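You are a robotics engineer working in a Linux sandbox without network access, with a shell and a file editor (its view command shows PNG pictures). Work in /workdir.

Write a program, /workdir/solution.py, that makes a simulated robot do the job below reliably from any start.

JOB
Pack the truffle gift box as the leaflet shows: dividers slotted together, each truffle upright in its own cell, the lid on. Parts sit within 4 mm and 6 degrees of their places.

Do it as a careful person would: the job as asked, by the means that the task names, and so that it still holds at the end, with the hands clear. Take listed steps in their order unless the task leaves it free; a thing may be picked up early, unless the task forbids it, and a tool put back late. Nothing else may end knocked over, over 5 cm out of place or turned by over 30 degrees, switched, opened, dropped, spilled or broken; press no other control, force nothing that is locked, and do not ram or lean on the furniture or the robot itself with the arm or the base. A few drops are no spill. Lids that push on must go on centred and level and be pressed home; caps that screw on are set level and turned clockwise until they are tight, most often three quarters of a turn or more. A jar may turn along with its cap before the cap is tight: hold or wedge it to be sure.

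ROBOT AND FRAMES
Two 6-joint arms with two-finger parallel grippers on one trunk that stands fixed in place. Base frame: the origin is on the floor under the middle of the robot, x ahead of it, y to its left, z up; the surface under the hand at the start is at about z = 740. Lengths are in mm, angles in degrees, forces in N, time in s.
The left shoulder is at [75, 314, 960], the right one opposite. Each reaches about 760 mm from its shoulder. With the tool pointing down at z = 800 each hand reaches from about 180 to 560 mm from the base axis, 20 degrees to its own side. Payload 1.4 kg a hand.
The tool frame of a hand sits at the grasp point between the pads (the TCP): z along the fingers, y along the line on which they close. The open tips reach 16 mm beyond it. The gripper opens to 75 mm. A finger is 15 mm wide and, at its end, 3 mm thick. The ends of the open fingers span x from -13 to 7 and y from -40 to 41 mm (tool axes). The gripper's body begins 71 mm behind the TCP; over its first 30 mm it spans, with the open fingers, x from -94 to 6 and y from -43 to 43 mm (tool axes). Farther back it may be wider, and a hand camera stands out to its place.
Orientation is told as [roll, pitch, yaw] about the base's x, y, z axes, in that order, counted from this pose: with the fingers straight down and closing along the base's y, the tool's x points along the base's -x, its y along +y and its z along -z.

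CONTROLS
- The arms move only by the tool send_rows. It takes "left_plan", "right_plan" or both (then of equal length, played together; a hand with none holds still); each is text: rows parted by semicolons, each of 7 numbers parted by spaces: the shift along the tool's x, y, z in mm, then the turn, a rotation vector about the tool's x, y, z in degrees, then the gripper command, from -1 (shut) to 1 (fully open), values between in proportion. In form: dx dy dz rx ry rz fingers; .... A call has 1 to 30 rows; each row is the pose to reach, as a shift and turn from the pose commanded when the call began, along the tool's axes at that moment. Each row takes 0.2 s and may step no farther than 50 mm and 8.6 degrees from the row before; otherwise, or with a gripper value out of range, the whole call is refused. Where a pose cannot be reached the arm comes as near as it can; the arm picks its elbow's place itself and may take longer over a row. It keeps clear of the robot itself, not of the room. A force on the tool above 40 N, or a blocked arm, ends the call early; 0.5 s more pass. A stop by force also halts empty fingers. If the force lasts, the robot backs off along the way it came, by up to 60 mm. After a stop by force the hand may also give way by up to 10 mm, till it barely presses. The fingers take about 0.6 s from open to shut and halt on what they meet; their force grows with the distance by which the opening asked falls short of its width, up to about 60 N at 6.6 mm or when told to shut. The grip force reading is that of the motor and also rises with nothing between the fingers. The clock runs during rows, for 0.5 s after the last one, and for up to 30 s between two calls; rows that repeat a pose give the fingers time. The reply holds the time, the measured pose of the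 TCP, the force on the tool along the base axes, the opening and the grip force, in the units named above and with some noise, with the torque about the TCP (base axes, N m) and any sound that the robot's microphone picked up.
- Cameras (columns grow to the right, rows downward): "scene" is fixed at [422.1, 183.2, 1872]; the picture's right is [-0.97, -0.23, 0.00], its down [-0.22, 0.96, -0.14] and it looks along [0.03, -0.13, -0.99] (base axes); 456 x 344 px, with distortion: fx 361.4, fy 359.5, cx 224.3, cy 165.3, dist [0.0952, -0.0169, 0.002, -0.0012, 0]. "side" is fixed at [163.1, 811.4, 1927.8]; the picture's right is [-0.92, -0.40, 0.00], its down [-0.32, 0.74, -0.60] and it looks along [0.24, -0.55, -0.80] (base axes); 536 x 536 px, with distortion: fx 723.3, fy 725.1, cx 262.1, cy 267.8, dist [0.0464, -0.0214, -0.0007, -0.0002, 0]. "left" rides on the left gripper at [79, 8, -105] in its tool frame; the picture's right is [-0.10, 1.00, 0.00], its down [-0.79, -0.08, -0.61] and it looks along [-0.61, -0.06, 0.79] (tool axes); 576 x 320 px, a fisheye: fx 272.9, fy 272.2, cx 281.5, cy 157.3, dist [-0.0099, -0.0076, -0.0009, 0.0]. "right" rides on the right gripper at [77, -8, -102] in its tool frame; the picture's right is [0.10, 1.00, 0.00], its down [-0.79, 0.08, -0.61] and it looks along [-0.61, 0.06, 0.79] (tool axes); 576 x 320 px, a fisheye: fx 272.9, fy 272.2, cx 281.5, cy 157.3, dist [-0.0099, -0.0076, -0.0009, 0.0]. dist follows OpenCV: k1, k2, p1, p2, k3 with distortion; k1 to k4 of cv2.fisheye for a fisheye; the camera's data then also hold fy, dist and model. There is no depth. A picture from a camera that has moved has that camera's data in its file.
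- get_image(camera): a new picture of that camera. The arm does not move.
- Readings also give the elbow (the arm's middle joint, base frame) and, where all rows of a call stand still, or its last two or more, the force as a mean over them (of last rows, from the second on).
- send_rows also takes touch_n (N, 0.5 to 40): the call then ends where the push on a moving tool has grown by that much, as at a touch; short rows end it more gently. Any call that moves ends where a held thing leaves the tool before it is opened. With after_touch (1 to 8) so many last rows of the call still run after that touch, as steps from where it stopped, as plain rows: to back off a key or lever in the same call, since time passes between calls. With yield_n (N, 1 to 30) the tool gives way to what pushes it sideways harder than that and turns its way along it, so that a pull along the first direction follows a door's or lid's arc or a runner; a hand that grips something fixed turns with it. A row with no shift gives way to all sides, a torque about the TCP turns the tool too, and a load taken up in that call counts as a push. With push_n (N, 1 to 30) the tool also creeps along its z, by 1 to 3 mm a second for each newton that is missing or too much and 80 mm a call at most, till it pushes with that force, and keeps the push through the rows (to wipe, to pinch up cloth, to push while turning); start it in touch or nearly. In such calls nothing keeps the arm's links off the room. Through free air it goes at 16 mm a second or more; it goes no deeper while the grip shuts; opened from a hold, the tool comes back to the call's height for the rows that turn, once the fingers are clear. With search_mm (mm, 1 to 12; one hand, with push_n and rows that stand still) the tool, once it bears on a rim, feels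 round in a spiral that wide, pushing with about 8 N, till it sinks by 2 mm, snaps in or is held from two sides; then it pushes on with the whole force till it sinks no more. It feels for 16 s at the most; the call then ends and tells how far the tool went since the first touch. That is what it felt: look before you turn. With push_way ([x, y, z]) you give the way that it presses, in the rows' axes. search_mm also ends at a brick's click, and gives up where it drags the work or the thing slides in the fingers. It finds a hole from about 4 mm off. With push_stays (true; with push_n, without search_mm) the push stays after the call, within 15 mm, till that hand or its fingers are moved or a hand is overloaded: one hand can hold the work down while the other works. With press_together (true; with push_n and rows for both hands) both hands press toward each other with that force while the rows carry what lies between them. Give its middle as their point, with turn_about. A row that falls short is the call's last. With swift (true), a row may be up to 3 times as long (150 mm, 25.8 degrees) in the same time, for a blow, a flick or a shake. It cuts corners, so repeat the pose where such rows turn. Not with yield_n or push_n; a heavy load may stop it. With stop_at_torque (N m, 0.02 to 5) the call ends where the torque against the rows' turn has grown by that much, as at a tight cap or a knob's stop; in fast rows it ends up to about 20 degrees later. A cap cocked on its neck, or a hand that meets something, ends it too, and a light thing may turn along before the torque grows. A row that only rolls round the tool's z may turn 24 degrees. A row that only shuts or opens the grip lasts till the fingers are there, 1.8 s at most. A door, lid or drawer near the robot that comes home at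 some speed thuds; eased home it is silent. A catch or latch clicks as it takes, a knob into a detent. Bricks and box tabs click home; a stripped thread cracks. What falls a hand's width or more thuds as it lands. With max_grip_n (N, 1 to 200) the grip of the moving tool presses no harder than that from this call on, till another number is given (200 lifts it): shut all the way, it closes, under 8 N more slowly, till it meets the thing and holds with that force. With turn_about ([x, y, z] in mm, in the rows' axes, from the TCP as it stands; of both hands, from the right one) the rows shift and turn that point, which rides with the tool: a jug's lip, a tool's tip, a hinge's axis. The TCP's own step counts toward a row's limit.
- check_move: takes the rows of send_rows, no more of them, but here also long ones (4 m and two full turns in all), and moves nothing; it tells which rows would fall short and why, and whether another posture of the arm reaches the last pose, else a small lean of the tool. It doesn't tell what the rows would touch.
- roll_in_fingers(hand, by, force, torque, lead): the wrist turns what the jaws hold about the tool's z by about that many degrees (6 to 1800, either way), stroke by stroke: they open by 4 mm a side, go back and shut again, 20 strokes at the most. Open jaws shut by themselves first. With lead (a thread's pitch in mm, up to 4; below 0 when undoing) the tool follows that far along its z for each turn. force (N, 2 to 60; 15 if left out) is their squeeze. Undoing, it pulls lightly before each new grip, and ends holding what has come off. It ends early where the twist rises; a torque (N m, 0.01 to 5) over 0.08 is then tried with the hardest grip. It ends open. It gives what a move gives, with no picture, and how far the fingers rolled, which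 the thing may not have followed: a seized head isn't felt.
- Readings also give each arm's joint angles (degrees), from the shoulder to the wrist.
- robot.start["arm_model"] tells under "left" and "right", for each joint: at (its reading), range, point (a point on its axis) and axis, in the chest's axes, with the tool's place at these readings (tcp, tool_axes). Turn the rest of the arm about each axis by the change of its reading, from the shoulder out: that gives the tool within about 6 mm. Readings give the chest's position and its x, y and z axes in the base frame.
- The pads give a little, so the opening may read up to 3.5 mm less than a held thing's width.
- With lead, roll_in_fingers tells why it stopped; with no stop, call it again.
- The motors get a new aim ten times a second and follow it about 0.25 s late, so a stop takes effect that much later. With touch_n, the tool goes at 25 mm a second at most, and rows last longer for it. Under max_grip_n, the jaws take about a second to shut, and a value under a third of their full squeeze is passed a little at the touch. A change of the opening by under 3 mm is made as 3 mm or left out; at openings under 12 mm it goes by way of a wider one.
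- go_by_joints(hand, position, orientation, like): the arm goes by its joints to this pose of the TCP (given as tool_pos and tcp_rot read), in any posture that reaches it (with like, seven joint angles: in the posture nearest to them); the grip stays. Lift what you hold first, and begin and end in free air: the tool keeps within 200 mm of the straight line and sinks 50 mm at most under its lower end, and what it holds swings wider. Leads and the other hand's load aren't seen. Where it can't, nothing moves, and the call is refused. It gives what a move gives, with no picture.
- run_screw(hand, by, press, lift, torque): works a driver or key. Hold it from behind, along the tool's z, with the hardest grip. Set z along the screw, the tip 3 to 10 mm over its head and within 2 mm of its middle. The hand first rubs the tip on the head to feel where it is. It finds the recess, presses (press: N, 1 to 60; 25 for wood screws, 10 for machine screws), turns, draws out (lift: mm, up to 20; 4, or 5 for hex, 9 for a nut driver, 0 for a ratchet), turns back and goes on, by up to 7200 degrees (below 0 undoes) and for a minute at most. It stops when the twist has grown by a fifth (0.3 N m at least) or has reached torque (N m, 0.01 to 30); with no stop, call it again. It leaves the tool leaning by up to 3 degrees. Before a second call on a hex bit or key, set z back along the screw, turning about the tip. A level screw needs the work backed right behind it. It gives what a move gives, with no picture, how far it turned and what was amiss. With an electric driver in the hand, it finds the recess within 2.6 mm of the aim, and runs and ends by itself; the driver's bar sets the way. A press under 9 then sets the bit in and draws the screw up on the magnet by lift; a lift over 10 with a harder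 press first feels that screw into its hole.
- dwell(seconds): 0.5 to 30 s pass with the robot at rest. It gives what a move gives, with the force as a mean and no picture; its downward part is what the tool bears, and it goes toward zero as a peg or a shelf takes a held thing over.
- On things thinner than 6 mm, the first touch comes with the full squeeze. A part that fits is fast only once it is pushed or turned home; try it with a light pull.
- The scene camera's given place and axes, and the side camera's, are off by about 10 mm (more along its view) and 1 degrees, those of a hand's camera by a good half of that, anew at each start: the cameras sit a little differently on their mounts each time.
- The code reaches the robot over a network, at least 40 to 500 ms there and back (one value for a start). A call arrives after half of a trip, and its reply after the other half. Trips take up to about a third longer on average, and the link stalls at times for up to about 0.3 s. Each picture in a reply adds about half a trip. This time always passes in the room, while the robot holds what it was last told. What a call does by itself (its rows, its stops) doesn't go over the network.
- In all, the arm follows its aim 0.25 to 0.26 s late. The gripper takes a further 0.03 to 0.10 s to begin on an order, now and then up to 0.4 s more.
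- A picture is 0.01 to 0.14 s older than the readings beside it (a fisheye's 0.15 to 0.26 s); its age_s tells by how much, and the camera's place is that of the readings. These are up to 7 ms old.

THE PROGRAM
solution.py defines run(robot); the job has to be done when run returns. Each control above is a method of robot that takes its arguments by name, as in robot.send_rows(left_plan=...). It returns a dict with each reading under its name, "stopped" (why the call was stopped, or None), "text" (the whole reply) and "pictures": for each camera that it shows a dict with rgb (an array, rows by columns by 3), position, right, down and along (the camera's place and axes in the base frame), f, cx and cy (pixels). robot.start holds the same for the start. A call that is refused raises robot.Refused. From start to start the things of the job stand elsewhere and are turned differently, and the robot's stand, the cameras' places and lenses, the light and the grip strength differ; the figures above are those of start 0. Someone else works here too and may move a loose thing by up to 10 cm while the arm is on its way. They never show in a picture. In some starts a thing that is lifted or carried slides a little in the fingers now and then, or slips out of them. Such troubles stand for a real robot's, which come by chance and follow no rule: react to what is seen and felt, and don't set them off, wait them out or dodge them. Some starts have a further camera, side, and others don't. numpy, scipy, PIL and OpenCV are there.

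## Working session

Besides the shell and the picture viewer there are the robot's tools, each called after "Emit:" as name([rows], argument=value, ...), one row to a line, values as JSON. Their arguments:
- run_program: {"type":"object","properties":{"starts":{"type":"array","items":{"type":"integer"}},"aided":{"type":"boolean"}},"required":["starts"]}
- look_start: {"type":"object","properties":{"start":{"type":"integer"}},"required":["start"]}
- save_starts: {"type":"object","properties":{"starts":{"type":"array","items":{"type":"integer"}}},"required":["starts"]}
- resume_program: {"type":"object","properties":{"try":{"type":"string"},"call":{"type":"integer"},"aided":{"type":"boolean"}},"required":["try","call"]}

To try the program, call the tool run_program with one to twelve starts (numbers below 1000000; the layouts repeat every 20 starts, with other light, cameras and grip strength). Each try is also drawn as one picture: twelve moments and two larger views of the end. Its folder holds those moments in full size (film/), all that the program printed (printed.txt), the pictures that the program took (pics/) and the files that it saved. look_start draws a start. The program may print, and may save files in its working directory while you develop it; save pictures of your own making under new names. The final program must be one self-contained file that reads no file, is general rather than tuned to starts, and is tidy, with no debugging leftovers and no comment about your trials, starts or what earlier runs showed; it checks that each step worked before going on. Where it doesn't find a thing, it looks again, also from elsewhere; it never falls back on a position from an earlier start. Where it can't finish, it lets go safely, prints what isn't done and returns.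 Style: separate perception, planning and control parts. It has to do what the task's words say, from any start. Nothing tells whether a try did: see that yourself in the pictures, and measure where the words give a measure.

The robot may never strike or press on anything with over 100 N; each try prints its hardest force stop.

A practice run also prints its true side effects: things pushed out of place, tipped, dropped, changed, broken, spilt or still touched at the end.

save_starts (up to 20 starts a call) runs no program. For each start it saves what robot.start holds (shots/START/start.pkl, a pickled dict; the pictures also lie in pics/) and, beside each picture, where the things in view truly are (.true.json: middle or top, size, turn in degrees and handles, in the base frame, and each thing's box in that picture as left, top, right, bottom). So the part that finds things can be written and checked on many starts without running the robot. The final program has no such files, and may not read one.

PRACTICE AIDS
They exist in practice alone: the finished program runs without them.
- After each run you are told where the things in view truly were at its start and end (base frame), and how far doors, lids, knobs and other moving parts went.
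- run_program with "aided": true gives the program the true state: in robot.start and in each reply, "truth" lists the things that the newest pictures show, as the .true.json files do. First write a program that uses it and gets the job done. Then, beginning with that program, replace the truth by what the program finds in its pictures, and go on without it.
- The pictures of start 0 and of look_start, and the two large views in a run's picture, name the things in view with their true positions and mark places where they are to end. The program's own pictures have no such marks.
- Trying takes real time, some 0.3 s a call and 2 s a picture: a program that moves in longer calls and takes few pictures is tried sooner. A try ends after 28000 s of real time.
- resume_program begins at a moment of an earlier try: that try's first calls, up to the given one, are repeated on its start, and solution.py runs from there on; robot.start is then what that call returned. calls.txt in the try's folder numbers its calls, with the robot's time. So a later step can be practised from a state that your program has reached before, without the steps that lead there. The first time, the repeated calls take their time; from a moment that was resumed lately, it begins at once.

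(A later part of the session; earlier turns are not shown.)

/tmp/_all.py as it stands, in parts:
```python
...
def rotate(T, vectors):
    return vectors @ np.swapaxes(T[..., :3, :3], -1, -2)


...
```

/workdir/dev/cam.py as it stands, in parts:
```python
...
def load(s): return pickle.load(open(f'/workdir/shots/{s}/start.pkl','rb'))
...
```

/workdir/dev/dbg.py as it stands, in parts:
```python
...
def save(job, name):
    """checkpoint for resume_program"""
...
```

Emit:
run_program(starts=[4200,4201,4203,4206,4207,4209,4212,4215,4217,4218], aided=true)

```text
start 4200: the program ran to its end; ended at 735 s after 396 calls; force stops 0; side effects: none; picture: runs/088_start4200/film.png
truly, at the start (base frame, mm): gift box middle [569.0, -40.0, 759.0], turned -92.0 degrees; long divider middle [658.0, 350.0, 759.0], turned -90.0 degrees; long divider middle [698.0, 350.0, 759.0], turned -90.0 degrees; short divider middle [448.0, -275.0, 759.0], turned -90.0 degrees; short divider middle [483.0, -275.0, 759.0], turned -90.0 degrees; short divider middle [518.0, -275.0, 759.0], turned -90.0 degrees; carob truffle middle [468.0, 437.0, 763.0], turned -90.0 degrees; carob truffle middle [468.0, 379.0, 763.0], turned -90.0 degrees; carob truffle middle [468.0, 321.0, 763.0], turned -90.0 degrees; carob truffle middle [468.0, 263.0, 763.0], turned -90.0 degrees; coconut truffle middle [528.0, 437.0, 763.0], turned -90.0 degrees; coconut truffle middle [528.0, 379.0, 763.0], turned -90.0 degrees; coconut truffle middle [528.0, 321.0, 763.0], turned -90.0 degrees; coconut truffle middle [528.0, 263.0, 763.0], turned -90.0 degrees; raspberry truffle middle [588.0, 437.0, 763.0], turned -90.0 degrees; raspberry truffle middle [588.0, 379.0, 763.0],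 turned -90.0 degrees
truly, at the end (base frame, mm): gift box middle [407.0, 21.0, 759.0], turned -87.0 degrees; long divider middle [429.0, 21.0, 756.0], turned -87.0 degrees; long divider middle [387.0, 20.0, 756.0], turned -87.0 degrees; short divider middle [409.0, 20.0, 756.0], turned -178.0 degrees; short divider middle [410.0, -22.0, 756.0], turned -177.0 degrees; short divider middle [518.0, -275.0, 759.0], turned -90.0 degrees; carob truffle middle [348.0, 438.0, 763.0], turned -92.0 degrees; carob truffle middle [347.0, 380.0, 763.0], turned -92.0 degrees; carob truffle middle [345.0, 322.0, 763.0], turned -91.0 degrees; carob truffle middle [344.0, 264.0, 763.0], turned -91.0 degrees; coconut truffle middle [408.0, 437.0, 763.0], turned -92.0 degrees; coconut truffle middle [407.0, 379.0, 763.0], turned -92.0 degrees; coconut truffle middle [405.0, 321.0, 763.0], turned -91.0 degrees; coconut truffle middle [404.0, 263.0, 763.0], turned -91.0 degrees; raspberry truffle middle [468.0, 435.0, 763.0], turned -92.0 degrees; raspberry truffle middle [466.0, 377.0, 763.0], turned -92.0 degrees
case {'kind': np.str_('short divider'), 'share': 0.3987963019251237, 'skip': 0}
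dropped at row 4 9 [ 426.22 -124.05  846.25] [(428, 21, 756, -88, 0), (385, 19, 756, -87, 0), (413, -172, 745, -103, 112), (483, -275, 759, -90, 0), (518, -275, 759, -90, 0)]
Trouble (place a short divider): practice drop
Trouble (place a short divider): the short divider isn't in the fingers
Trouble (place a short divider): the short divider isn't in the fingers
Trouble (place a short divider): the right arm was stopped: stopped in row 5 (right hand): the held thing left the tool; the commanded pose is now the measured one
undone []

start 4201: the program ran to its end; ended at 639 s after 355 calls; force stops 0; side effects: none; picture: runs/088_start4201/film.png
truly, at the start (base frame, mm): gift box middle [564.0, -2.0, 759.0], turned -119.0 degrees; long divider middle [658.0, 350.0, 759.0], turned -90.0 degrees; long divider middle [698.0, 350.0, 759.0], turned -90.0 degrees; short divider middle [448.0, -275.0, 759.0], turned -90.0 degrees; short divider middle [483.0, -275.0, 759.0], turned -90.0 degrees; short divider middle [518.0, -275.0, 759.0], turned -90.0 degrees; carob truffle middle [468.0, 437.0, 763.0], turned -90.0 degrees; carob truffle middle [468.0, 379.0, 763.0], turned -90.0 degrees; carob truffle middle [468.0, 321.0, 763.0], turned -90.0 degrees; carob truffle middle [468.0, 263.0, 763.0], turned -90.0 degrees; coconut truffle middle [528.0, 437.0, 763.0], turned -90.0 degrees; coconut truffle middle [528.0, 379.0, 763.0], turned -90.0 degrees; coconut truffle middle [528.0, 321.0, 763.0], turned -90.0 degrees; coconut truffle middle [528.0, 263.0, 763.0], turned -90.0 degrees; raspberry truffle middle [588.0, 437.0, 763.0], turned -90.0 degrees; raspberry truffle middle [588.0, 379.0, 763.0], turned -90.0 degrees
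truly, at the end (base frame, mm): gift box middle [405.0, 11.0, 759.0], turned -89.0 degrees; long divider middle [385.0, 11.0, 756.0], turned -89.0 degrees; long divider middle [427.0, 12.0, 756.0], turned -89.0 degrees; short divider middle [406.0, 11.0, 756.0], turned -179.0 degrees; short divider middle [405.0, 54.0, 756.0], turned -178.0 degrees; short divider middle [517.0, -275.0, 759.0], turned -90.0 degrees; carob truffle middle [333.0, 436.0, 763.0], turned -92.0 degrees; carob truffle middle [332.0, 378.0, 763.0], turned -91.0 degrees; carob truffle middle [330.0, 320.0, 763.0], turned -91.0 degrees; carob truffle middle [329.0, 262.0, 763.0], turned -91.0 degrees; coconut truffle middle [393.0, 435.0, 763.0], turned -92.0 degrees; coconut truffle middle [392.0, 377.0, 763.0], turned -91.0 degrees; coconut truffle middle [390.0, 319.0, 763.0], turned -91.0 degrees; coconut truffle middle [389.0, 261.0, 763.0], turned -91.0 degrees; raspberry truffle middle [453.0, 433.0, 763.0], turned -92.0 degrees; raspberry truffle middle [451.0, 375.0, 763.0], turned -91.0 degrees
case {'kind': np.str_('short divider'), 'share': 0.4583349210823332, 'skip': 0}
dropped at row 4 9 [ 416.35 -116.87  846.07] [(382, 11, 756, -89, 0), (425, 11, 756, -89, 0), (415, -163, 746, -107, 115), (483, -275, 759, -90, 0), (518, -275, 759, -90, 0)]
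Trouble (place a short divider): practice drop
Trouble (place a short divider): can't get at the lost short divider
Trouble (place a short divider): can't get at the lost short divider
Trouble (place a short divider): the short divider isn't in the fingers
undone []

start 4203: the program ran to its end; ended at 542 s after 290 calls; force stops 0; side effects: none; picture: runs/088_start4203/film.png
truly, at the start (base frame, mm): gift box middle [548.0, 41.0, 759.0], turned -105.0 degrees; long divider middle [658.0, 350.0, 759.0], turned -90.0 degrees; long divider middle [698.0, 350.0, 759.0], turned -90.0 degrees; short divider middle [448.0, -275.0, 759.0], turned -90.0 degrees; short divider middle [483.0, -275.0, 759.0], turned -90.0 degrees; short divider middle [518.0, -275.0, 759.0], turned -90.0 degrees; carob truffle middle [468.0, 437.0, 763.0], turned -90.0 degrees; carob truffle middle [468.0, 379.0, 763.0], turned -90.0 degrees; carob truffle middle [468.0, 321.0, 763.0], turned -90.0 degrees; carob truffle middle [468.0, 263.0, 763.0], turned -90.0 degrees; coconut truffle middle [528.0, 437.0, 763.0], turned -90.0 degrees; coconut truffle middle [528.0, 379.0, 763.0], turned -90.0 degrees; coconut truffle middle [528.0, 321.0, 763.0], turned -90.0 degrees; coconut truffle middle [528.0, 263.0, 763.0], turned -90.0 degrees; raspberry truffle middle [588.0, 437.0, 763.0], turned -90.0 degrees; raspberry truffle middle [588.0, 379.0, 763.0], turned -90.0 degrees
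truly, at the end (base frame, mm): gift box middle [402.0, 13.0, 759.0], turned -89.0 degrees; long divider middle [380.0, 13.0, 756.0], turned -89.0 degrees; long divider middle [423.0, 13.0, 756.0], turned -89.0 degrees; short divider middle [402.0, 13.0, 756.0], turned -179.0 degrees; short divider middle [495.0, -266.0, 755.0], turned -90.0 degrees; short divider middle [518.0, -275.0, 759.0], turned -90.0 degrees; carob truffle middle [333.0, 436.0, 763.0], turned -93.0 degrees; carob truffle middle [331.0, 378.0, 763.0], turned -93.0 degrees; carob truffle middle [328.0, 320.0, 763.0], turned -92.0 degrees; carob truffle middle [326.0, 262.0, 763.0], turned -92.0 degrees; coconut truffle middle [393.0, 433.0, 763.0], turned -93.0 degrees; coconut truffle middle [390.0, 375.0, 763.0], turned -93.0 degrees; coconut truffle middle [388.0, 317.0, 763.0], turned -92.0 degrees; coconut truffle middle [386.0, 259.0, 763.0], turned -92.0 degrees; raspberry truffle middle [453.0, 430.0, 763.0], turned -93.0 degrees; raspberry truffle middle [450.0, 372.0, 763.0], turned -93.0 degrees
case {'kind': np.str_('short divider'), 'share': 0.08598907022049562, 'skip': 1}
dropped at row 2 23 [ 467.82 -239.51  845.35] [(380, 13, 756, -89, 0), (423, 13, 756, -89, 0), (402, 13, 756, -179, 0), (495, -266, 755, -90, 120), (518, -275, 759, -90, 0)]
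Trouble (place a short divider): practice drop
Trouble (place a short divider): can't get at the lost short divider
Trouble (place a short divider): can't get at the lost short divider
Trouble (place a short divider): can't get at the lost short divider
Trouble (place a short divider): can't get at the lost short divider
undone ['place a short divider']

start 4206: the program ran to its end; ended at 295 s after 171 calls; force stops 0; side effects: none; picture: runs/088_start4206/film.png
truly, at the start (base frame, mm): gift box middle [566.0, -10.0, 759.0], turned -113.0 degrees; long divider middle [658.0, 350.0, 759.0], turned -90.0 degrees; long divider middle [698.0, 350.0, 759.0], turned -90.0 degrees; short divider middle [448.0, -275.0, 759.0], turned -90.0 degrees; short divider middle [483.0, -275.0, 759.0], turned -90.0 degrees; short divider middle [518.0, -275.0, 759.0], turned -90.0 degrees; carob truffle middle [468.0, 437.0, 763.0], turned -90.0 degrees; carob truffle middle [468.0, 379.0, 763.0], turned -90.0 degrees; carob truffle middle [468.0, 321.0, 763.0], turned -90.0 degrees; carob truffle middle [468.0, 263.0, 763.0], turned -90.0 degrees; coconut truffle middle [528.0, 437.0, 763.0], turned -90.0 degrees; coconut truffle middle [528.0, 379.0, 763.0], turned -90.0 degrees; coconut truffle middle [528.0, 321.0, 763.0], turned -90.0 degrees; coconut truffle middle [528.0, 263.0, 763.0], turned -90.0 degrees; raspberry truffle middle [588.0, 437.0, 763.0], turned -90.0 degrees; raspberry truffle middle [588.0, 379.0, 763.0], turned -90.0 degrees
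truly, at the end (base frame, mm): gift box middle [409.0, 9.0, 759.0], turned -87.0 degrees; long divider middle [388.0, 7.0, 756.0], turned -87.0 degrees; long divider middle [430.0, 10.0, 756.0], turned -87.0 degrees; short divider middle [448.0, -275.0, 759.0], turned -90.0 degrees; short divider middle [483.0, -275.0, 759.0], turned -90.0 degrees; short divider middle [518.0, -275.0, 759.0], turned -90.0 degrees; carob truffle middle [329.0, 439.0, 763.0], turned -92.0 degrees; carob truffle middle [327.0, 381.0, 763.0], turned -92.0 degrees; carob truffle middle [326.0, 323.0, 763.0], turned -92.0 degrees; carob truffle middle [324.0, 265.0, 763.0], turned -92.0 degrees; coconut truffle middle [389.0, 437.0, 763.0], turned -92.0 degrees; coconut truffle middle [387.0, 379.0, 763.0], turned -92.0 degrees; coconut truffle middle [386.0, 321.0, 763.0], turned -92.0 degrees; coconut truffle middle [384.0, 263.0, 763.0], turned -92.0 degrees; raspberry truffle middle [449.0, 435.0, 763.0], turned -92.0 degrees; raspberry truffle middle [447.0, 377.0, 763.0], turned -92.0 degrees
case {'kind': np.str_('long divider'), 'share': 0.1309287100703312, 'skip': 0}
dropped at row 1 11 [495.27 313.06 843.69] [(512, 341, 767, -92, 0), (556, 345, 759, -92, 0), (448, -275, 759, -90, 0), (483, -275, 759, -90, 0), (518, -275, 759, -90, 0)]
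Trouble (place a long divider): practice drop
undone []

start 4207: the program ran to its end; ended at 394 s after 265 calls; force stops 0; side effects: none; picture: runs/088_start4207/film.png
truly, at the start (base frame, mm): gift box middle [568.0, -18.0, 759.0], turned -79.0 degrees; long divider middle [658.0, 350.0, 759.0], turned -90.0 degrees; long divider middle [698.0, 350.0, 759.0], turned -90.0 degrees; short divider middle [448.0, -275.0, 759.0], turned -90.0 degrees; short divider middle [483.0, -275.0, 759.0], turned -90.0 degrees; short divider middle [518.0, -275.0, 759.0], turned -90.0 degrees; carob truffle middle [468.0, 437.0, 763.0], turned -90.0 degrees; carob truffle middle [468.0, 379.0, 763.0], turned -90.0 degrees; carob truffle middle [468.0, 321.0, 763.0], turned -90.0 degrees; carob truffle middle [468.0, 263.0, 763.0], turned -90.0 degrees; coconut truffle middle [528.0, 437.0, 763.0], turned -90.0 degrees; coconut truffle middle [528.0, 379.0, 763.0], turned -90.0 degrees; coconut truffle middle [528.0, 321.0, 763.0], turned -90.0 degrees; coconut truffle middle [528.0, 263.0, 763.0], turned -90.0 degrees; raspberry truffle middle [588.0, 437.0, 763.0], turned -90.0 degrees; raspberry truffle middle [588.0, 379.0, 763.0], turned -90.0 degrees
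truly, at the end (base frame, mm): gift box middle [405.0, 16.0, 759.0], turned -88.0 degrees; long divider middle [425.0, 17.0, 756.0], turned -88.0 degrees; long divider middle [383.0, 16.0, 756.0], turned -88.0 degrees; short divider middle [404.0, 17.0, 756.0], turned -178.0 degrees; short divider middle [405.0, -26.0, 756.0], turned -179.0 degrees; short divider middle [518.0, -275.0, 759.0], turned -90.0 degrees; carob truffle middle [327.0, 437.0, 763.0], turned -93.0 degrees; carob truffle middle [324.0, 379.0, 763.0], turned -93.0 degrees; carob truffle middle [321.0, 321.0, 763.0], turned -93.0 degrees; carob truffle middle [319.0, 263.0, 763.0], turned -93.0 degrees; coconut truffle middle [387.0, 434.0, 763.0], turned -93.0 degrees; coconut truffle middle [384.0, 376.0, 763.0], turned -93.0 degrees; coconut truffle middle [381.0, 318.0, 763.0], turned -92.0 degrees; coconut truffle middle [379.0, 260.0, 763.0], turned -93.0 degrees; raspberry truffle middle [447.0, 431.0, 763.0], turned -93.0 degrees; raspberry truffle middle [444.0, 373.0, 763.0], turned -93.0 degrees
case {'kind': np.str_('short divider'), 'share': 0.36063904432685023, 'skip': 1}
dropped at row 3 9 [ 444.82 -146.78  849.06] [(427, 18, 756, -88, 0), (385, 16, 756, -88, 0), (406, 17, 756, -177, 0), (463, -201, 759, -100, 0), (518, -275, 759, -90, 0)]
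Trouble (place a short divider): practice drop
undone []

start 4209: the program ran to its end; ended at 388 s after 263 calls; force stops 0; side effects: none; picture: runs/088_start4209/film.png
truly, at the start (base frame, mm): gift box middle [569.0, 27.0, 759.0], turned -61.0 degrees; long divider middle [658.0, 350.0, 759.0], turned -90.0 degrees; long divider middle [698.0, 350.0, 759.0], turned -90.0 degrees; short divider middle [448.0, -275.0, 759.0], turned -90.0 degrees; short divider middle [483.0, -275.0, 759.0], turned -90.0 degrees; short divider middle [518.0, -275.0, 759.0], turned -90.0 degrees; carob truffle middle [468.0, 437.0, 763.0], turned -90.0 degrees; carob truffle middle [468.0, 379.0, 763.0], turned -90.0 degrees; carob truffle middle [468.0, 321.0, 763.0], turned -90.0 degrees; carob truffle middle [468.0, 263.0, 763.0], turned -90.0 degrees; coconut truffle middle [528.0, 437.0, 763.0], turned -90.0 degrees; coconut truffle middle [528.0, 379.0, 763.0], turned -90.0 degrees; coconut truffle middle [528.0, 321.0, 763.0], turned -90.0 degrees; coconut truffle middle [528.0, 263.0, 763.0], turned -90.0 degrees; raspberry truffle middle [588.0, 437.0, 763.0], turned -90.0 degrees; raspberry truffle middle [588.0, 379.0, 763.0], turned -90.0 degrees
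truly, at the end (base frame, mm): gift box middle [411.0, 28.0, 759.0], turned -86.0 degrees; long divider middle [432.0, 30.0, 756.0], turned -87.0 degrees; long divider middle [390.0, 27.0, 756.0], turned -87.0 degrees; short divider middle [411.0, 29.0, 756.0], turned -177.0 degrees; short divider middle [413.0, -14.0, 756.0], turned -177.0 degrees; short divider middle [518.0, -275.0, 759.0], turned -90.0 degrees; carob truffle middle [347.0, 435.0, 763.0], turned -92.0 degrees; carob truffle middle [345.0, 377.0, 763.0], turned -92.0 degrees; carob truffle middle [344.0, 319.0, 763.0], turned -91.0 degrees; carob truffle middle [343.0, 261.0, 763.0], turned -91.0 degrees; coconut truffle middle [407.0, 433.0, 763.0], turned -92.0 degrees; coconut truffle middle [405.0, 375.0, 763.0], turned -92.0 degrees; coconut truffle middle [404.0, 317.0, 763.0], turned -91.0 degrees; coconut truffle middle [403.0, 259.0, 763.0], turned -91.0 degrees; raspberry truffle middle [467.0, 432.0, 763.0], turned -92.0 degrees; raspberry truffle middle [465.0, 374.0, 763.0], turned -92.0 degrees
case {'kind': np.str_('short divider'), 'share': 0.30179312390615204, 'skip': 1}
dropped at row 3 9 [ 448.06 -132.37  846.15] [(433, 30, 756, -86, 0), (391, 27, 756, -86, 0), (412, 29, 756, -177, 0), (456, -157, 759, -105, 0), (518, -275, 759, -90, 0)]
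Trouble (place a short divider): practice drop
undone []

start 4212: the program ran to its end; ended at 378 s after 190 calls; force stops 0; side effects: none; picture: runs/088_start4212/film.png
truly, at the start (base frame, mm): gift box middle [570.0, 30.0, 759.0], turned -72.0 degrees; long divider middle [658.0, 350.0, 759.0], turned -90.0 degrees; long divider middle [698.0, 350.0, 759.0], turned -90.0 degrees; short divider middle [448.0, -275.0, 759.0], turned -90.0 degrees; short divider middle [483.0, -275.0, 759.0], turned -90.0 degrees; short divider middle [518.0, -275.0, 759.0], turned -90.0 degrees; carob truffle middle [468.0, 437.0, 763.0], turned -90.0 degrees; carob truffle middle [468.0, 379.0, 763.0], turned -90.0 degrees; carob truffle middle [468.0, 321.0, 763.0], turned -90.0 degrees; carob truffle middle [468.0, 263.0, 763.0], turned -90.0 degrees; coconut truffle middle [528.0, 437.0, 763.0], turned -90.0 degrees; coconut truffle middle [528.0, 379.0, 763.0], turned -90.0 degrees; coconut truffle middle [528.0, 321.0, 763.0], turned -90.0 degrees; coconut truffle middle [528.0, 263.0, 763.0], turned -90.0 degrees; raspberry truffle middle [588.0, 437.0, 763.0], turned -90.0 degrees; raspberry truffle middle [588.0, 379.0, 763.0], turned -90.0 degrees
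truly, at the end (base frame, mm): gift box middle [415.0, 16.0, 759.0], turned -86.0 degrees; long divider middle [436.0, 17.0, 756.0], turned -87.0 degrees; long divider middle [394.0, 16.0, 756.0], turned -87.0 degrees; short divider middle [448.0, -275.0, 759.0], turned -90.0 degrees; short divider middle [483.0, -275.0, 759.0], turned -90.0 degrees; short divider middle [518.0, -275.0, 759.0], turned -90.0 degrees; carob truffle middle [328.0, 435.0, 763.0], turned -93.0 degrees; carob truffle middle [325.0, 377.0, 763.0], turned -93.0 degrees; carob truffle middle [323.0, 319.0, 763.0], turned -92.0 degrees; carob truffle middle [320.0, 261.0, 763.0], turned -92.0 degrees; coconut truffle middle [388.0, 432.0, 763.0], turned -93.0 degrees; coconut truffle middle [385.0, 374.0, 763.0], turned -93.0 degrees; coconut truffle middle [383.0, 316.0, 763.0], turned -92.0 degrees; coconut truffle middle [380.0, 258.0, 763.0], turned -92.0 degrees; raspberry truffle middle [448.0, 429.0, 763.0], turned -93.0 degrees; raspberry truffle middle [445.0, 371.0, 763.0], turned -93.0 degrees
case {'kind': np.str_('long divider'), 'share': 0.3809154400403738, 'skip': 0}
Trouble (calibrate the left arm): lost sight of the box
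dropped at row 4 10 [478.3  204.23 843.  ] [(503, 248, 759, -83, 0), (575, 343, 759, -91, 0), (448, -275, 759, -90, 0), (483, -275, 759, -90, 0), (518, -275, 759, -90, 0)]
Trouble (place a long divider): practice drop
undone []

start 4215: the program ran to its end; ended at 296 s after 172 calls; force stops 0; side effects: none; picture: runs/088_start4215/film.png
truly, at the start (base frame, mm): gift box middle [576.0, 33.0, 759.0], turned -86.0 degrees; long divider middle [658.0, 350.0, 759.0], turned -90.0 degrees; long divider middle [698.0, 350.0, 759.0], turned -90.0 degrees; short divider middle [448.0, -275.0, 759.0], turned -90.0 degrees; short divider middle [483.0, -275.0, 759.0], turned -90.0 degrees; short divider middle [518.0, -275.0, 759.0], turned -90.0 degrees; carob truffle middle [468.0, 437.0, 763.0], turned -90.0 degrees; carob truffle middle [468.0, 379.0, 763.0], turned -90.0 degrees; carob truffle middle [468.0, 321.0, 763.0], turned -90.0 degrees; carob truffle middle [468.0, 263.0, 763.0], turned -90.0 degrees; coconut truffle middle [528.0, 437.0, 763.0], turned -90.0 degrees; coconut truffle middle [528.0, 379.0, 763.0], turned -90.0 degrees; coconut truffle middle [528.0, 321.0, 763.0], turned -90.0 degrees; coconut truffle middle [528.0, 263.0, 763.0], turned -90.0 degrees; raspberry truffle middle [588.0, 437.0, 763.0], turned -90.0 degrees; raspberry truffle middle [588.0, 379.0, 763.0], turned -90.0 degrees
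truly, at the end (base frame, mm): gift box middle [413.0, 16.0, 759.0], turned -86.0 degrees; long divider middle [434.0, 18.0, 756.0], turned -87.0 degrees; long divider middle [392.0, 15.0, 756.0], turned -87.0 degrees; short divider middle [448.0, -275.0, 759.0], turned -90.0 degrees; short divider middle [483.0, -275.0, 759.0], turned -90.0 degrees; short divider middle [518.0, -275.0, 759.0], turned -90.0 degrees; carob truffle middle [345.0, 438.0, 763.0], turned -92.0 degrees; carob truffle middle [343.0, 380.0, 763.0], turned -92.0 degrees; carob truffle middle [341.0, 322.0, 763.0], turned -91.0 degrees; carob truffle middle [340.0, 264.0, 763.0], turned -91.0 degrees; coconut truffle middle [404.0, 437.0, 763.0], turned -92.0 degrees; coconut truffle middle [403.0, 378.0, 763.0], turned -92.0 degrees; coconut truffle middle [401.0, 320.0, 763.0], turned -91.0 degrees; coconut truffle middle [400.0, 262.0, 763.0], turned -91.0 degrees; raspberry truffle middle [464.0, 435.0, 763.0], turned -92.0 degrees; raspberry truffle middle [463.0, 377.0, 763.0], turned -92.0 degrees
case {'kind': np.str_('long divider'), 'share': 0.17385682714794232, 'skip': 0}
dropped at row 2 10 [496.51 268.97 844.97] [(524, 322, 764, -90, 4), (572, 345, 759, -91, 0), (448, -275, 759, -90, 0), (483, -275, 759, -90, 0), (518, -275, 759, -90, 0)]
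Trouble (place a long divider): practice drop
undone []

start 4217: the program ran to its end; ended at 283 s after 168 calls; force stops 0; side effects: none; picture: runs/088_start4217/film.png
truly, at the start (base frame, mm): gift box middle [552.0, -11.0, 759.0], turned -89.0 degrees; long divider middle [658.0, 350.0, 759.0], turned -90.0 degrees; long divider middle [698.0, 350.0, 759.0], turned -90.0 degrees; short divider middle [448.0, -275.0, 759.0], turned -90.0 degrees; short divider middle [483.0, -275.0, 759.0], turned -90.0 degrees; short divider middle [518.0, -275.0, 759.0], turned -90.0 degrees; carob truffle middle [468.0, 437.0, 763.0], turned -90.0 degrees; carob truffle middle [468.0, 379.0, 763.0], turned -90.0 degrees; carob truffle middle [468.0, 321.0, 763.0], turned -90.0 degrees; carob truffle middle [468.0, 263.0, 763.0], turned -90.0 degrees; coconut truffle middle [528.0, 437.0, 763.0], turned -90.0 degrees; coconut truffle middle [528.0, 379.0, 763.0], turned -90.0 degrees; coconut truffle middle [528.0, 321.0, 763.0], turned -90.0 degrees; coconut truffle middle [528.0, 263.0, 763.0], turned -90.0 degrees; raspberry truffle middle [588.0, 437.0, 763.0], turned -90.0 degrees; raspberry truffle middle [588.0, 379.0, 763.0], turned -90.0 degrees
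truly, at the end (base frame, mm): gift box middle [404.0, 14.0, 759.0], turned -89.0 degrees; long divider middle [425.0, 14.0, 756.0], turned -89.0 degrees; long divider middle [382.0, 13.0, 756.0], turned -89.0 degrees; short divider middle [448.0, -275.0, 759.0], turned -90.0 degrees; short divider middle [483.0, -275.0, 759.0], turned -90.0 degrees; short divider middle [518.0, -275.0, 759.0], turned -90.0 degrees; carob truffle middle [346.0, 436.0, 763.0], turned -92.0 degrees; carob truffle middle [344.0, 378.0, 763.0], turned -92.0 degrees; carob truffle middle [343.0, 320.0, 763.0], turned -91.0 degrees; carob truffle middle [342.0, 262.0, 763.0], turned -91.0 degrees; coconut truffle middle [406.0, 435.0, 763.0], turned -92.0 degrees; coconut truffle middle [404.0, 377.0, 763.0], turned -92.0 degrees; coconut truffle middle [403.0, 319.0, 763.0], turned -91.0 degrees; coconut truffle middle [402.0, 261.0, 763.0], turned -91.0 degrees; raspberry truffle middle [466.0, 433.0, 763.0], turned -92.0 degrees; raspberry truffle middle [464.0, 375.0, 763.0], turned -92.0 degrees
case {'kind': np.str_('long divider'), 'share': 0.23200328698014144, 'skip': 0}
dropped at row 2 10 [495.24 271.1  844.79] [(520, 309, 759, -89, 0), (574, 343, 759, -91, 0), (448, -275, 759, -90, 0), (483, -275, 759, -90, 0), (518, -275, 759, -90, 0)]
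Trouble (place a long divider): practice drop
undone []

start 4218: the program ran to its end; ended at 292 s after 181 calls; force stops 0; side effects: none; picture: runs/088_start4218/film.png
truly, at the start (base frame, mm): gift box middle [548.0, 24.0, 759.0], turned -110.0 degrees; long divider middle [654.0, 345.0, 759.0], turned -91.0 degrees; long divider middle [694.0, 344.0, 759.0], turned -91.0 degrees; short divider middle [448.0, -275.0, 759.0], turned -90.0 degrees; short divider middle [483.0, -275.0, 759.0], turned -90.0 degrees; short divider middle [518.0, -275.0, 759.0], turned -90.0 degrees; carob truffle middle [466.0, 436.0, 763.0], turned -91.0 degrees; carob truffle middle [465.0, 378.0, 763.0], turned -91.0 degrees; carob truffle middle [464.0, 320.0, 763.0], turned -91.0 degrees; carob truffle middle [462.0, 262.0, 763.0], turned -91.0 degrees; coconut truffle middle [526.0, 435.0, 763.0], turned -91.0 degrees; coconut truffle middle [525.0, 377.0, 763.0], turned -91.0 degrees; coconut truffle middle [524.0, 319.0, 763.0], turned -91.0 degrees; coconut truffle middle [522.0, 261.0, 763.0], turned -91.0 degrees; raspberry truffle middle [586.0, 433.0, 763.0], turned -91.0 degrees; raspberry truffle middle [585.0, 375.0, 763.0], turned -91.0 degrees
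truly, at the end (base frame, mm): gift box middle [402.0, 24.0, 759.0], turned -90.0 degrees; long divider middle [382.0, 24.0, 756.0], turned -90.0 degrees; long divider middle [424.0, 24.0, 756.0], turned -90.0 degrees; short divider middle [448.0, -275.0, 759.0], turned -90.0 degrees; short divider middle [483.0, -275.0, 759.0], turned -90.0 degrees; short divider middle [518.0, -275.0, 759.0], turned -90.0 degrees; carob truffle middle [339.0, 436.0, 763.0], turned -95.0 degrees; carob truffle middle [334.0, 378.0, 763.0], turned -95.0 degrees; carob truffle middle [329.0, 321.0, 763.0], turned -95.0 degrees; carob truffle middle [324.0, 263.0, 763.0], turned -95.0 degrees; coconut truffle middle [399.0, 431.0, 763.0], turned -95.0 degrees; coconut truffle middle [394.0, 373.0, 763.0], turned -95.0 degrees; coconut truffle middle [389.0, 315.0, 763.0], turned -95.0 degrees; coconut truffle middle [384.0, 258.0, 763.0], turned -95.0 degrees; raspberry truffle middle [459.0, 426.0, 763.0], turned -95.0 degrees; raspberry truffle middle [453.0, 368.0, 763.0], turned -95.0 degrees
case {'kind': np.str_('long divider'), 'share': 0.2835084666817413, 'skip': 0}
dropped at row 3 11 [481.69 236.53 844.62] [(516, 285, 759, -89, 1), (582, 337, 759, -93, 0), (448, -275, 759, -90, 0), (483, -275, 759, -90, 0), (518, -275, 759, -90, 0)]
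Trouble (place a long divider): practice drop
undone []
```

```bash
cd /workdir && for s in 4203 4200 4201; do echo == $s; grep -A6 "sought" runs/088_start$s/notes.txt | grep "sought\|edges\|TROUBLE" | cut -c1-200; done; python - <<'E'
import glob,re
from PIL import Image, ImageDraw
W=Image.new('RGB',(576*3,320*3))
for r,s in enumerate((4203,4200,4201)):
    fs=sorted(glob.glob(f'/workdir/runs/088_start{s}/views_*.pkl'))
    import pickle,numpy as np
    for f in fs:
        d=pickle.load(open(f,'rb'))
        if not np.allclose(d['spot'],np.eye(4)): break
    for k,v in enumerate(d['views']):
        i=Image.fromarray(np.asarray(v['rgb']).astype('uint8')).rotate(180); ImageDraw.Draw(i).text((4,4),str(s),fill='yellow',font_size=18); W.paste(i,(576*k,320*r))
W.save('/tmp/a.png')
E
```

```text
== 4203
 224  446 sought [ 492.54 -265.82  754.28] 89.39 -58.69 [(495, -266, 755, -90, 120)]
 224  447 TROUBLE place a short divider can't get at the lost short divider
 245  482 sought [ 493.   -265.69  753.79] 89.28 -59.17 [(495, -266, 755, -90, 120)]
 245  483 TROUBLE place a short divider can't get at the lost short divider
 266  521 sought [ 492.71 -265.84  754.63] 88.46 -59.71 [(495, -266, 755, -90, 120)]
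 266  522 TROUBLE place a short divider can't get at the lost short divider
 287  560 sought [ 492.98 -265.78  754.13] 88.83 -59.03 [(495, -266, 755, -90, 120)]
 287  561 TROUBLE place a short divider can't get at the lost short divider
== 4200
 182  375 sought [ 420.   -176.95  746.16] 78.21 66.58 [(413, -172, 745, -103, 112)]
 182  376 edges [(-0.2, -52), (-4.7, -56), (-0.2, -52), (-4.4, -48), (0.1, -44), (-4.2, -41), (0.3, -37), (0.5, -29), (0.4, 29), (0.1, 37), (-0.1, 44), (-0.8, 52)]
 215  430 sought [ 419.66 -177.07  745.96] 76.68 68.33 [(412, -172, 745, -104, 112)]
 215  431 edges [(0.1, -52), (-4.4, -56), (0.1, -52), (-4.2, -48), (0.3, -44), (-3.9, -41), (0.6, -37), (0.8, -29), (0.2, 29), (0.4, 37), (-4.1, 33), (0.1, 44), (-4.4, 40), (-0.9, 52), (-4.7, 47)]
 247  480 sought [ 397.22 -268.46  741.89] 78.64 -88.39 [(389, -262, 741, -102, 90)]
 247  481 edges [(0.3, -52), (-3.2, -56), (1.3, -52), (-3.2, -47), (-3.0, -48), (1.6, -44), (-3.0, -40), (1.8, -37), (-2.9, -33), (2.0, -29), (1.6, 37), (-4.2, 33), (1.3, 44), (-3.2, 40), (-3.2, 48), 
 278  533 sought [ 396.7  -270.54  741.64] 77.76 -88.15 [(388, -264, 741, -103, 90)]
 278  534 edges [(0.2, -52), (-3.5, -56), (1.1, -52), (-3.5, -47), (-3.2, -48), (1.3, -44), (-3.3, -40), (1.5, -37), (-3.1, -33), (1.7, -29), (1.3, 37), (-4.2, 33), (1.0, 44), (-3.5, 40), (-3.6, 48), 
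== 4201
 172  363 sought [ 413.75 -159.52  744.8 ] 72.10 64.55 [(415, -163, 746, -107, 115)]
 172  364 TROUBLE place a short divider can't get at the lost short divider
 193  400 sought [ 413.63 -159.8   745.04] 72.05 64.37 [(415, -163, 746, -107, 115)]
 193  402 TROUBLE place a short divider can't get at the lost short divider
 214  437 sought [ 412.97 -160.58  745.73] 72.42 62.90 [(415, -163, 746, -107, 115)]
 214  438 edges [(-0.6, 29), (-0.8, 37)]
 255  498 sought [ 334.82 -186.37  741.35] -108.13 87.17 [(337, -190, 741, -108, 90)]
 255  499 edges [(-0.1, -52), (-4.5, -56), (0.0, -52), (-4.2, -48), (0.3, -44), (1.0, 37), (0.8, 44), (-3.7, 40), (0.6, 52), (-3.9, 47)]
```

View /tmp/a.png

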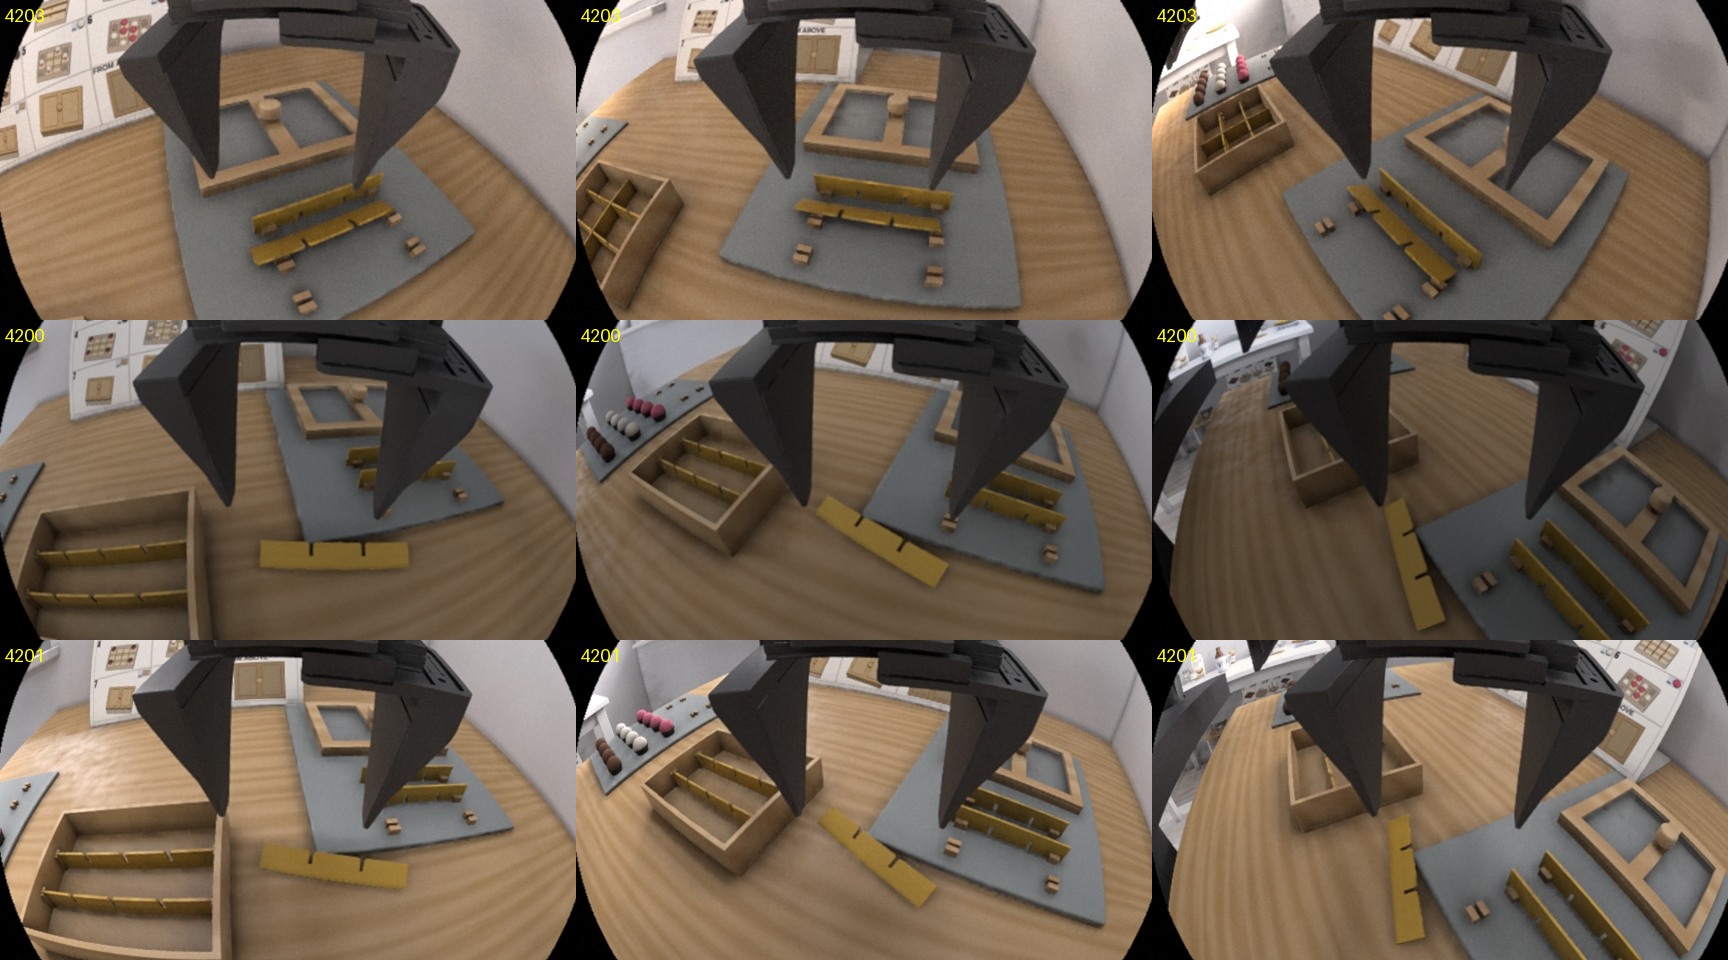

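```bash
cd /workdir && for s in 4200 4201; do echo == $s; awk '/ edges /{p=1;next} p&&/ move /{print} /TROUBLE| meet /{if(p)print; p=0}' runs/088_start$s/notes.txt | sed 's/None//g; s/  */ /g; s/move right//' | cut -c1-125; done
```

```text
== 4200
 183 380  [ 410.77 -205.03 805.53] [-1.16 0.55 -0.68 0.21 0.4 0.47] [ 2.2 0.3 -1.2] 0.00 35.00 
 186 383  [ 411.1 -205.15 775.34] [ 0.79 0.05 1.04 -0.03 -0.26 -0.24] [0.1 0.2 1.7] 0.10 35.00 
 189 386  [ 409.92 -204.75 759.27] [-1.86 0.42 3.07 0.16 0.39 0.47] [-5.2 -3. 12.3] 0.10 35.00 
 190 387  [ 410.31 -204.66 759.81] [-1.46 0.52 0.55 0.25 0.28 0.48] [-2.3 -1.2 5. ] 0.20 35.00 
 191 392  [ 413.18 -204.17 760.7 ] [ 1.44 1.02 1.35 0.29 -0.13 0.11] [-0.3 -1. 3.5] 2.50 19.50 
 192 394  [ 412.4 -205.18 771.05] [ 0.64 0.02 -0.25 0.11 -0. 0.1 ] [ 3.5 1.5 -2.4] 0.10 8.30 
 193 395  [ 411.31 -205.48 828.33] [-0.46 -0.28 -0.95 0.12 0.1 0.19] [ 0.6 -1.3 -2.4] 0.10 0.60 
 193 395 TROUBLE place a short divider the short divider isn't in the fingers
 216 435  [ 411.39 -204.93 806.61] [0.45 0.6 0.32 0.44 0.19 0.47] [-1.6 -1.2 -0.2] 0.00 34.60 
 217 436  [ 411.49 -204.93 806.71] [0.55 0.6 0.42 0.44 0.19 0.47] [-0.7 -0.3 -0.3] 0.10 34.60 
 219 438  [ 408.97 -205.61 775.22] [-0.12 -1.33 0.97 0.08 0.12 -0.23] [-1.4 -0.6 1.9] 0.10 34.60 
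 221 440  [ 408.84 -204.76 759.6 ] [-0.32 0.39 3.34 0.13 0.11 0.2 ] [-2. -1. 12.6] 0.00 34.60 
 222 441  [ 409.12 -204.15 760.15] [-0.02 0.99 0.5 0.2 -0.1 0.31] [1.6 0.6 4. ] 0.10 34.60 
 223 443  [ 409.23 -204.56 759.73] [ 0.08 0.59 0.1 0.21 -0.01 0.2 ] [-0.1 0.4 0. ] 22.80 0.00 
 224 443  [ 409.34 -204.98 770.53] [ 0.18 0.19 -1.1 0.21 -0.01 0.2 ] [ 0.4 -0.1 -2. ] 22.90 0.00 
 225 444  [ 408.95 -204.97 829.22] [-0.22 0.19 -0.4 0.23 0.09 0.3 ] [ 0.4 0.1 -1.5] 22.70 0.00 
 225 444 TROUBLE place a short divider the short divider isn't in the fingers
 248 485  [ 390.9 -296.44 803.75] [-0.63 1.11 -0.49 0.12 0.27 0.34] [ 1.8 -1.4 -0.5] 0.00 34.70 
 250 487  [ 389.5 -296.56 773.84] [ 0.24 -0.15 1.54 0.05 0.07 -0. ] [-0.8 -0.1 1. ] 0.10 34.70 
 252 489  [ 389.19 -296.06 756.81] [ 0.28 0.28 2.47 0.12 -0.09 -0.04] [ 0.5 -1.2 10. ] 0.00 34.70 
 253 490  [ 389.19 -296.27 757.14] [ 0.28 0.08 0.27 0.21 -0.2 -0.04] [ 1.4 -0.3 5.1] 0.10 34.70 
 254 493  [ 391.09 -296.48 757.09] [ 2.18 -0.12 0.17 0.18 -0.4 -0.13] [-3.2 -0.1 3. ] 6.40 21.60 
 255 494  [ 388.7 -296.49 767.29] [-0.22 -0.12 -1.53 0.23 -0. -0.15] [-0.1 0. -2. ] 6.80 21.60 
 256 496  [ 388.61 -297.32 825.12] [-0.32 -0.92 -1.73 0.22 -0.1 -0.24] [ 1.9 1. -2.4] 0.10 11.50 stopped in row 5 (right hand
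 256 496 TROUBLE place a short divider the right arm was stopped: stopped in row 5 (right hand): the held thing left the tool
 279 539  [ 389.84 -298.99 803.49] [-0.77 0.58 -0.5 0.33 0.27 0.41] [ 3.2 -0.6 -1. ] 0.00 34.70 
 281 540  [ 388.52 -298.07 773.11] [ 0.24 0.45 1.04 0.16 -0.03 0.09] [ 1.1 -1.7 1.2] 0.20 34.70 
 283 543  [ 388.53 -298.51 756.98] [ 0.31 0.16 2.97 0.35 0.29 -0.3 ] [-4.5 0. 11.5] 0.10 34.60 
 284 544  [ 388.83 -298.61 757.83] [ 0.61 0.06 0.84 0.32 0.09 -0.19] [ 2.6 -0.6 2.9] 0.00 34.70 
 285 546  [ 390.02 -298.35 757.37] [ 1.81 0.26 0.34 -0.02 -0.16 -0.08] [-0.6 -1.2 3. ] 6.90 21.40 
 286 548  [ 388.14 -299.3 768.02] [-0.09 -0.64 -0.96 0.01 0.03 -0.29] [-0.3 0.1 -2.2] 7.50 21.40 
 287 550  [ 388.23 -298.78 825.02] [ 0.01 -0.14 -1.96 0.01 0.03 -0.19] [-0.3 0.9 -1.4] 6.60 21.40 
 288 557  [319.83 -71.57 832.62] [-0.35 -0.48 0.61 0.01 -0.25 -0.45] [ 0.1 -0.2 0.2] 6.60 21.40 
 289 562  [374.75 144.17 838.68] [-1.72 -0.74 -1.03 -0.45 0.49 0.27] [-0.8 -3.7 2.5] 6.90 21.40 
 290 565 move left [421.97 170.66 933.66] [-0.48 -0.2 1.56 0.01 0.01 0.42] [0.8 0.1 0.4] 0.00 75.00 
 292 567 move left [368.35 150.93 932.37] [-0.74 -1.13 0.27 -0.27 0.11 -0.51] [-3.2 1.2 -2.4] 0.10 75.00 
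 294 570 move left [387.43 98.07 932.75] [-0.47 -0.62 0.73 -0.34 -0.15 -0.32] [-2.8 1.4 0.1] 0.10 75.00 
 295 573 meet [405.17 134.76 834.09] (array([398.91, 127.29, 828.19]), np.float64(-38.875449312397194), -19.51112563117462) [
== 4201
 215 440  [ 418.2 -130.97 805.62] [-1.49 0.7 -0.08 0.38 0.04 0.04] [ 1. 1.5 -0.7] 0.10 34.90 
 217 442  [ 421.18 -131.44 774.92] [ 0.34 -0.83 1.23 -0.16 -0.19 -0.04] [-2.7 -1.1 1.3] 0.00 34.90 
 219 444  [ 420.6 -131.74 760.53] [ 0.66 -0.79 4.84 -0.22 -0.1 0.26] [ 0.6 3.6 11.5] 0.10 34.90 
 220 445  [ 420.71 -131.15 761.71] [ 0.76 -0.19 1.21 -0.19 -0.32 0.26] [0.5 1.3 2.8] 0.10 34.90 
 221 447  [ 420.89 -130.55 761.03] [ 0.96 0.41 0.51 -0. -0.06 0.16] [0.9 0.6 0.9] 12.00 0.00 
 222 448  [ 420.8 -130.55 770.72] [ 0.86 0.41 -1.79 -0.03 -0.16 0.26] [ 1.8 2.4 -3.5] 11.70 0.00 
 223 448  [ 421.29 -131.24 827.93] [ 1.36 -0.29 -2.59 -0.1 -0.03 0.26] [ 0.7 0.2 -1.8] 11.90 0.00 
 223 448 TROUBLE place a short divider the short divider isn't in the fingers
 256 501  [ 347.51 -149.48 802.8 ] [ 0.87 1.77 -0.96 0.41 -0.14 0.11] [-3.5 -2.6 2.1] 0.10 54.00 
 258 503  [ 345.81 -151.46 773. ] [-0.41 -0.75 1.19 -0.09 0.16 -0.18] [-0.4 0.7 1.6] 0.00 32.80 
 260 506  [ 346.31 -151.75 757.38] [-0.04 -0.63 3.56 -0.17 0.18 -0.12] [-2.6 -0.9 10.1] 0.00 32.80 
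 261 507  [ 346.51 -151.56 758.18] [ 0.16 -0.43 0.78 -0.17 0.18 -0.12] [-0.1 0.5 2.3] 0.00 32.80 
 262 509  [ 347.02 -151.17 757.75] [ 0.66 -0.03 0.38 -0.26 -0.1 0.07] [-2.6 -1.9 2.3] 4.70 21.60 
 263 511  [ 346.81 -151.37 768.15] [ 0.46 -0.23 -1.22 -0.16 -0.13 0.07] [ 2.1 0.3 -1.5] 4.50 21.60 
 264 513  [ 346.61 -151.96 825.16] [ 0.26 -0.83 -2.22 -0.23 -0.01 0.07] [ 0.5 -0.2 -1.2] 4.30 21.60 
 265 520  [404.91 83.16 841.56] [-0.14 -0.03 2.4 -0.24 -0.13 0.18] [-1.3 1.2 2.2] 5.50 21.60 
 266 522  [426.35 111.42 842.08] [-0.35 0.39 2.27 -0.17 -0.12 0.18] [-2. -1.1 0. ] 5.00 21.60 
 267 524 move left [422.06 179.9 936.24] [1.53 0.36 0.77 0.05 0.05 0.13] [ 2.1 -0.1 0.7] 0.10 74.90 
 269 527 move left [367.22 158.43 934.9 ] [-0.32 -1.29 -0.53 -0.34 0.2 -0.38] [-1.7 1.4 -0.7] 0.10 74.90 
 271 529 move left [387.65 105.94 936.48] [ 0.32 -0.8 0.99 -0.37 -0.02 -0.21] [-3.5 1.7 -1.3] 0.10 74.90 
 272 533 meet [403.93 143.12 837.47] (array([407.54, 143.42, 826.41]), np.float64(-37.26340787649968), -16.826573424413965) [
```

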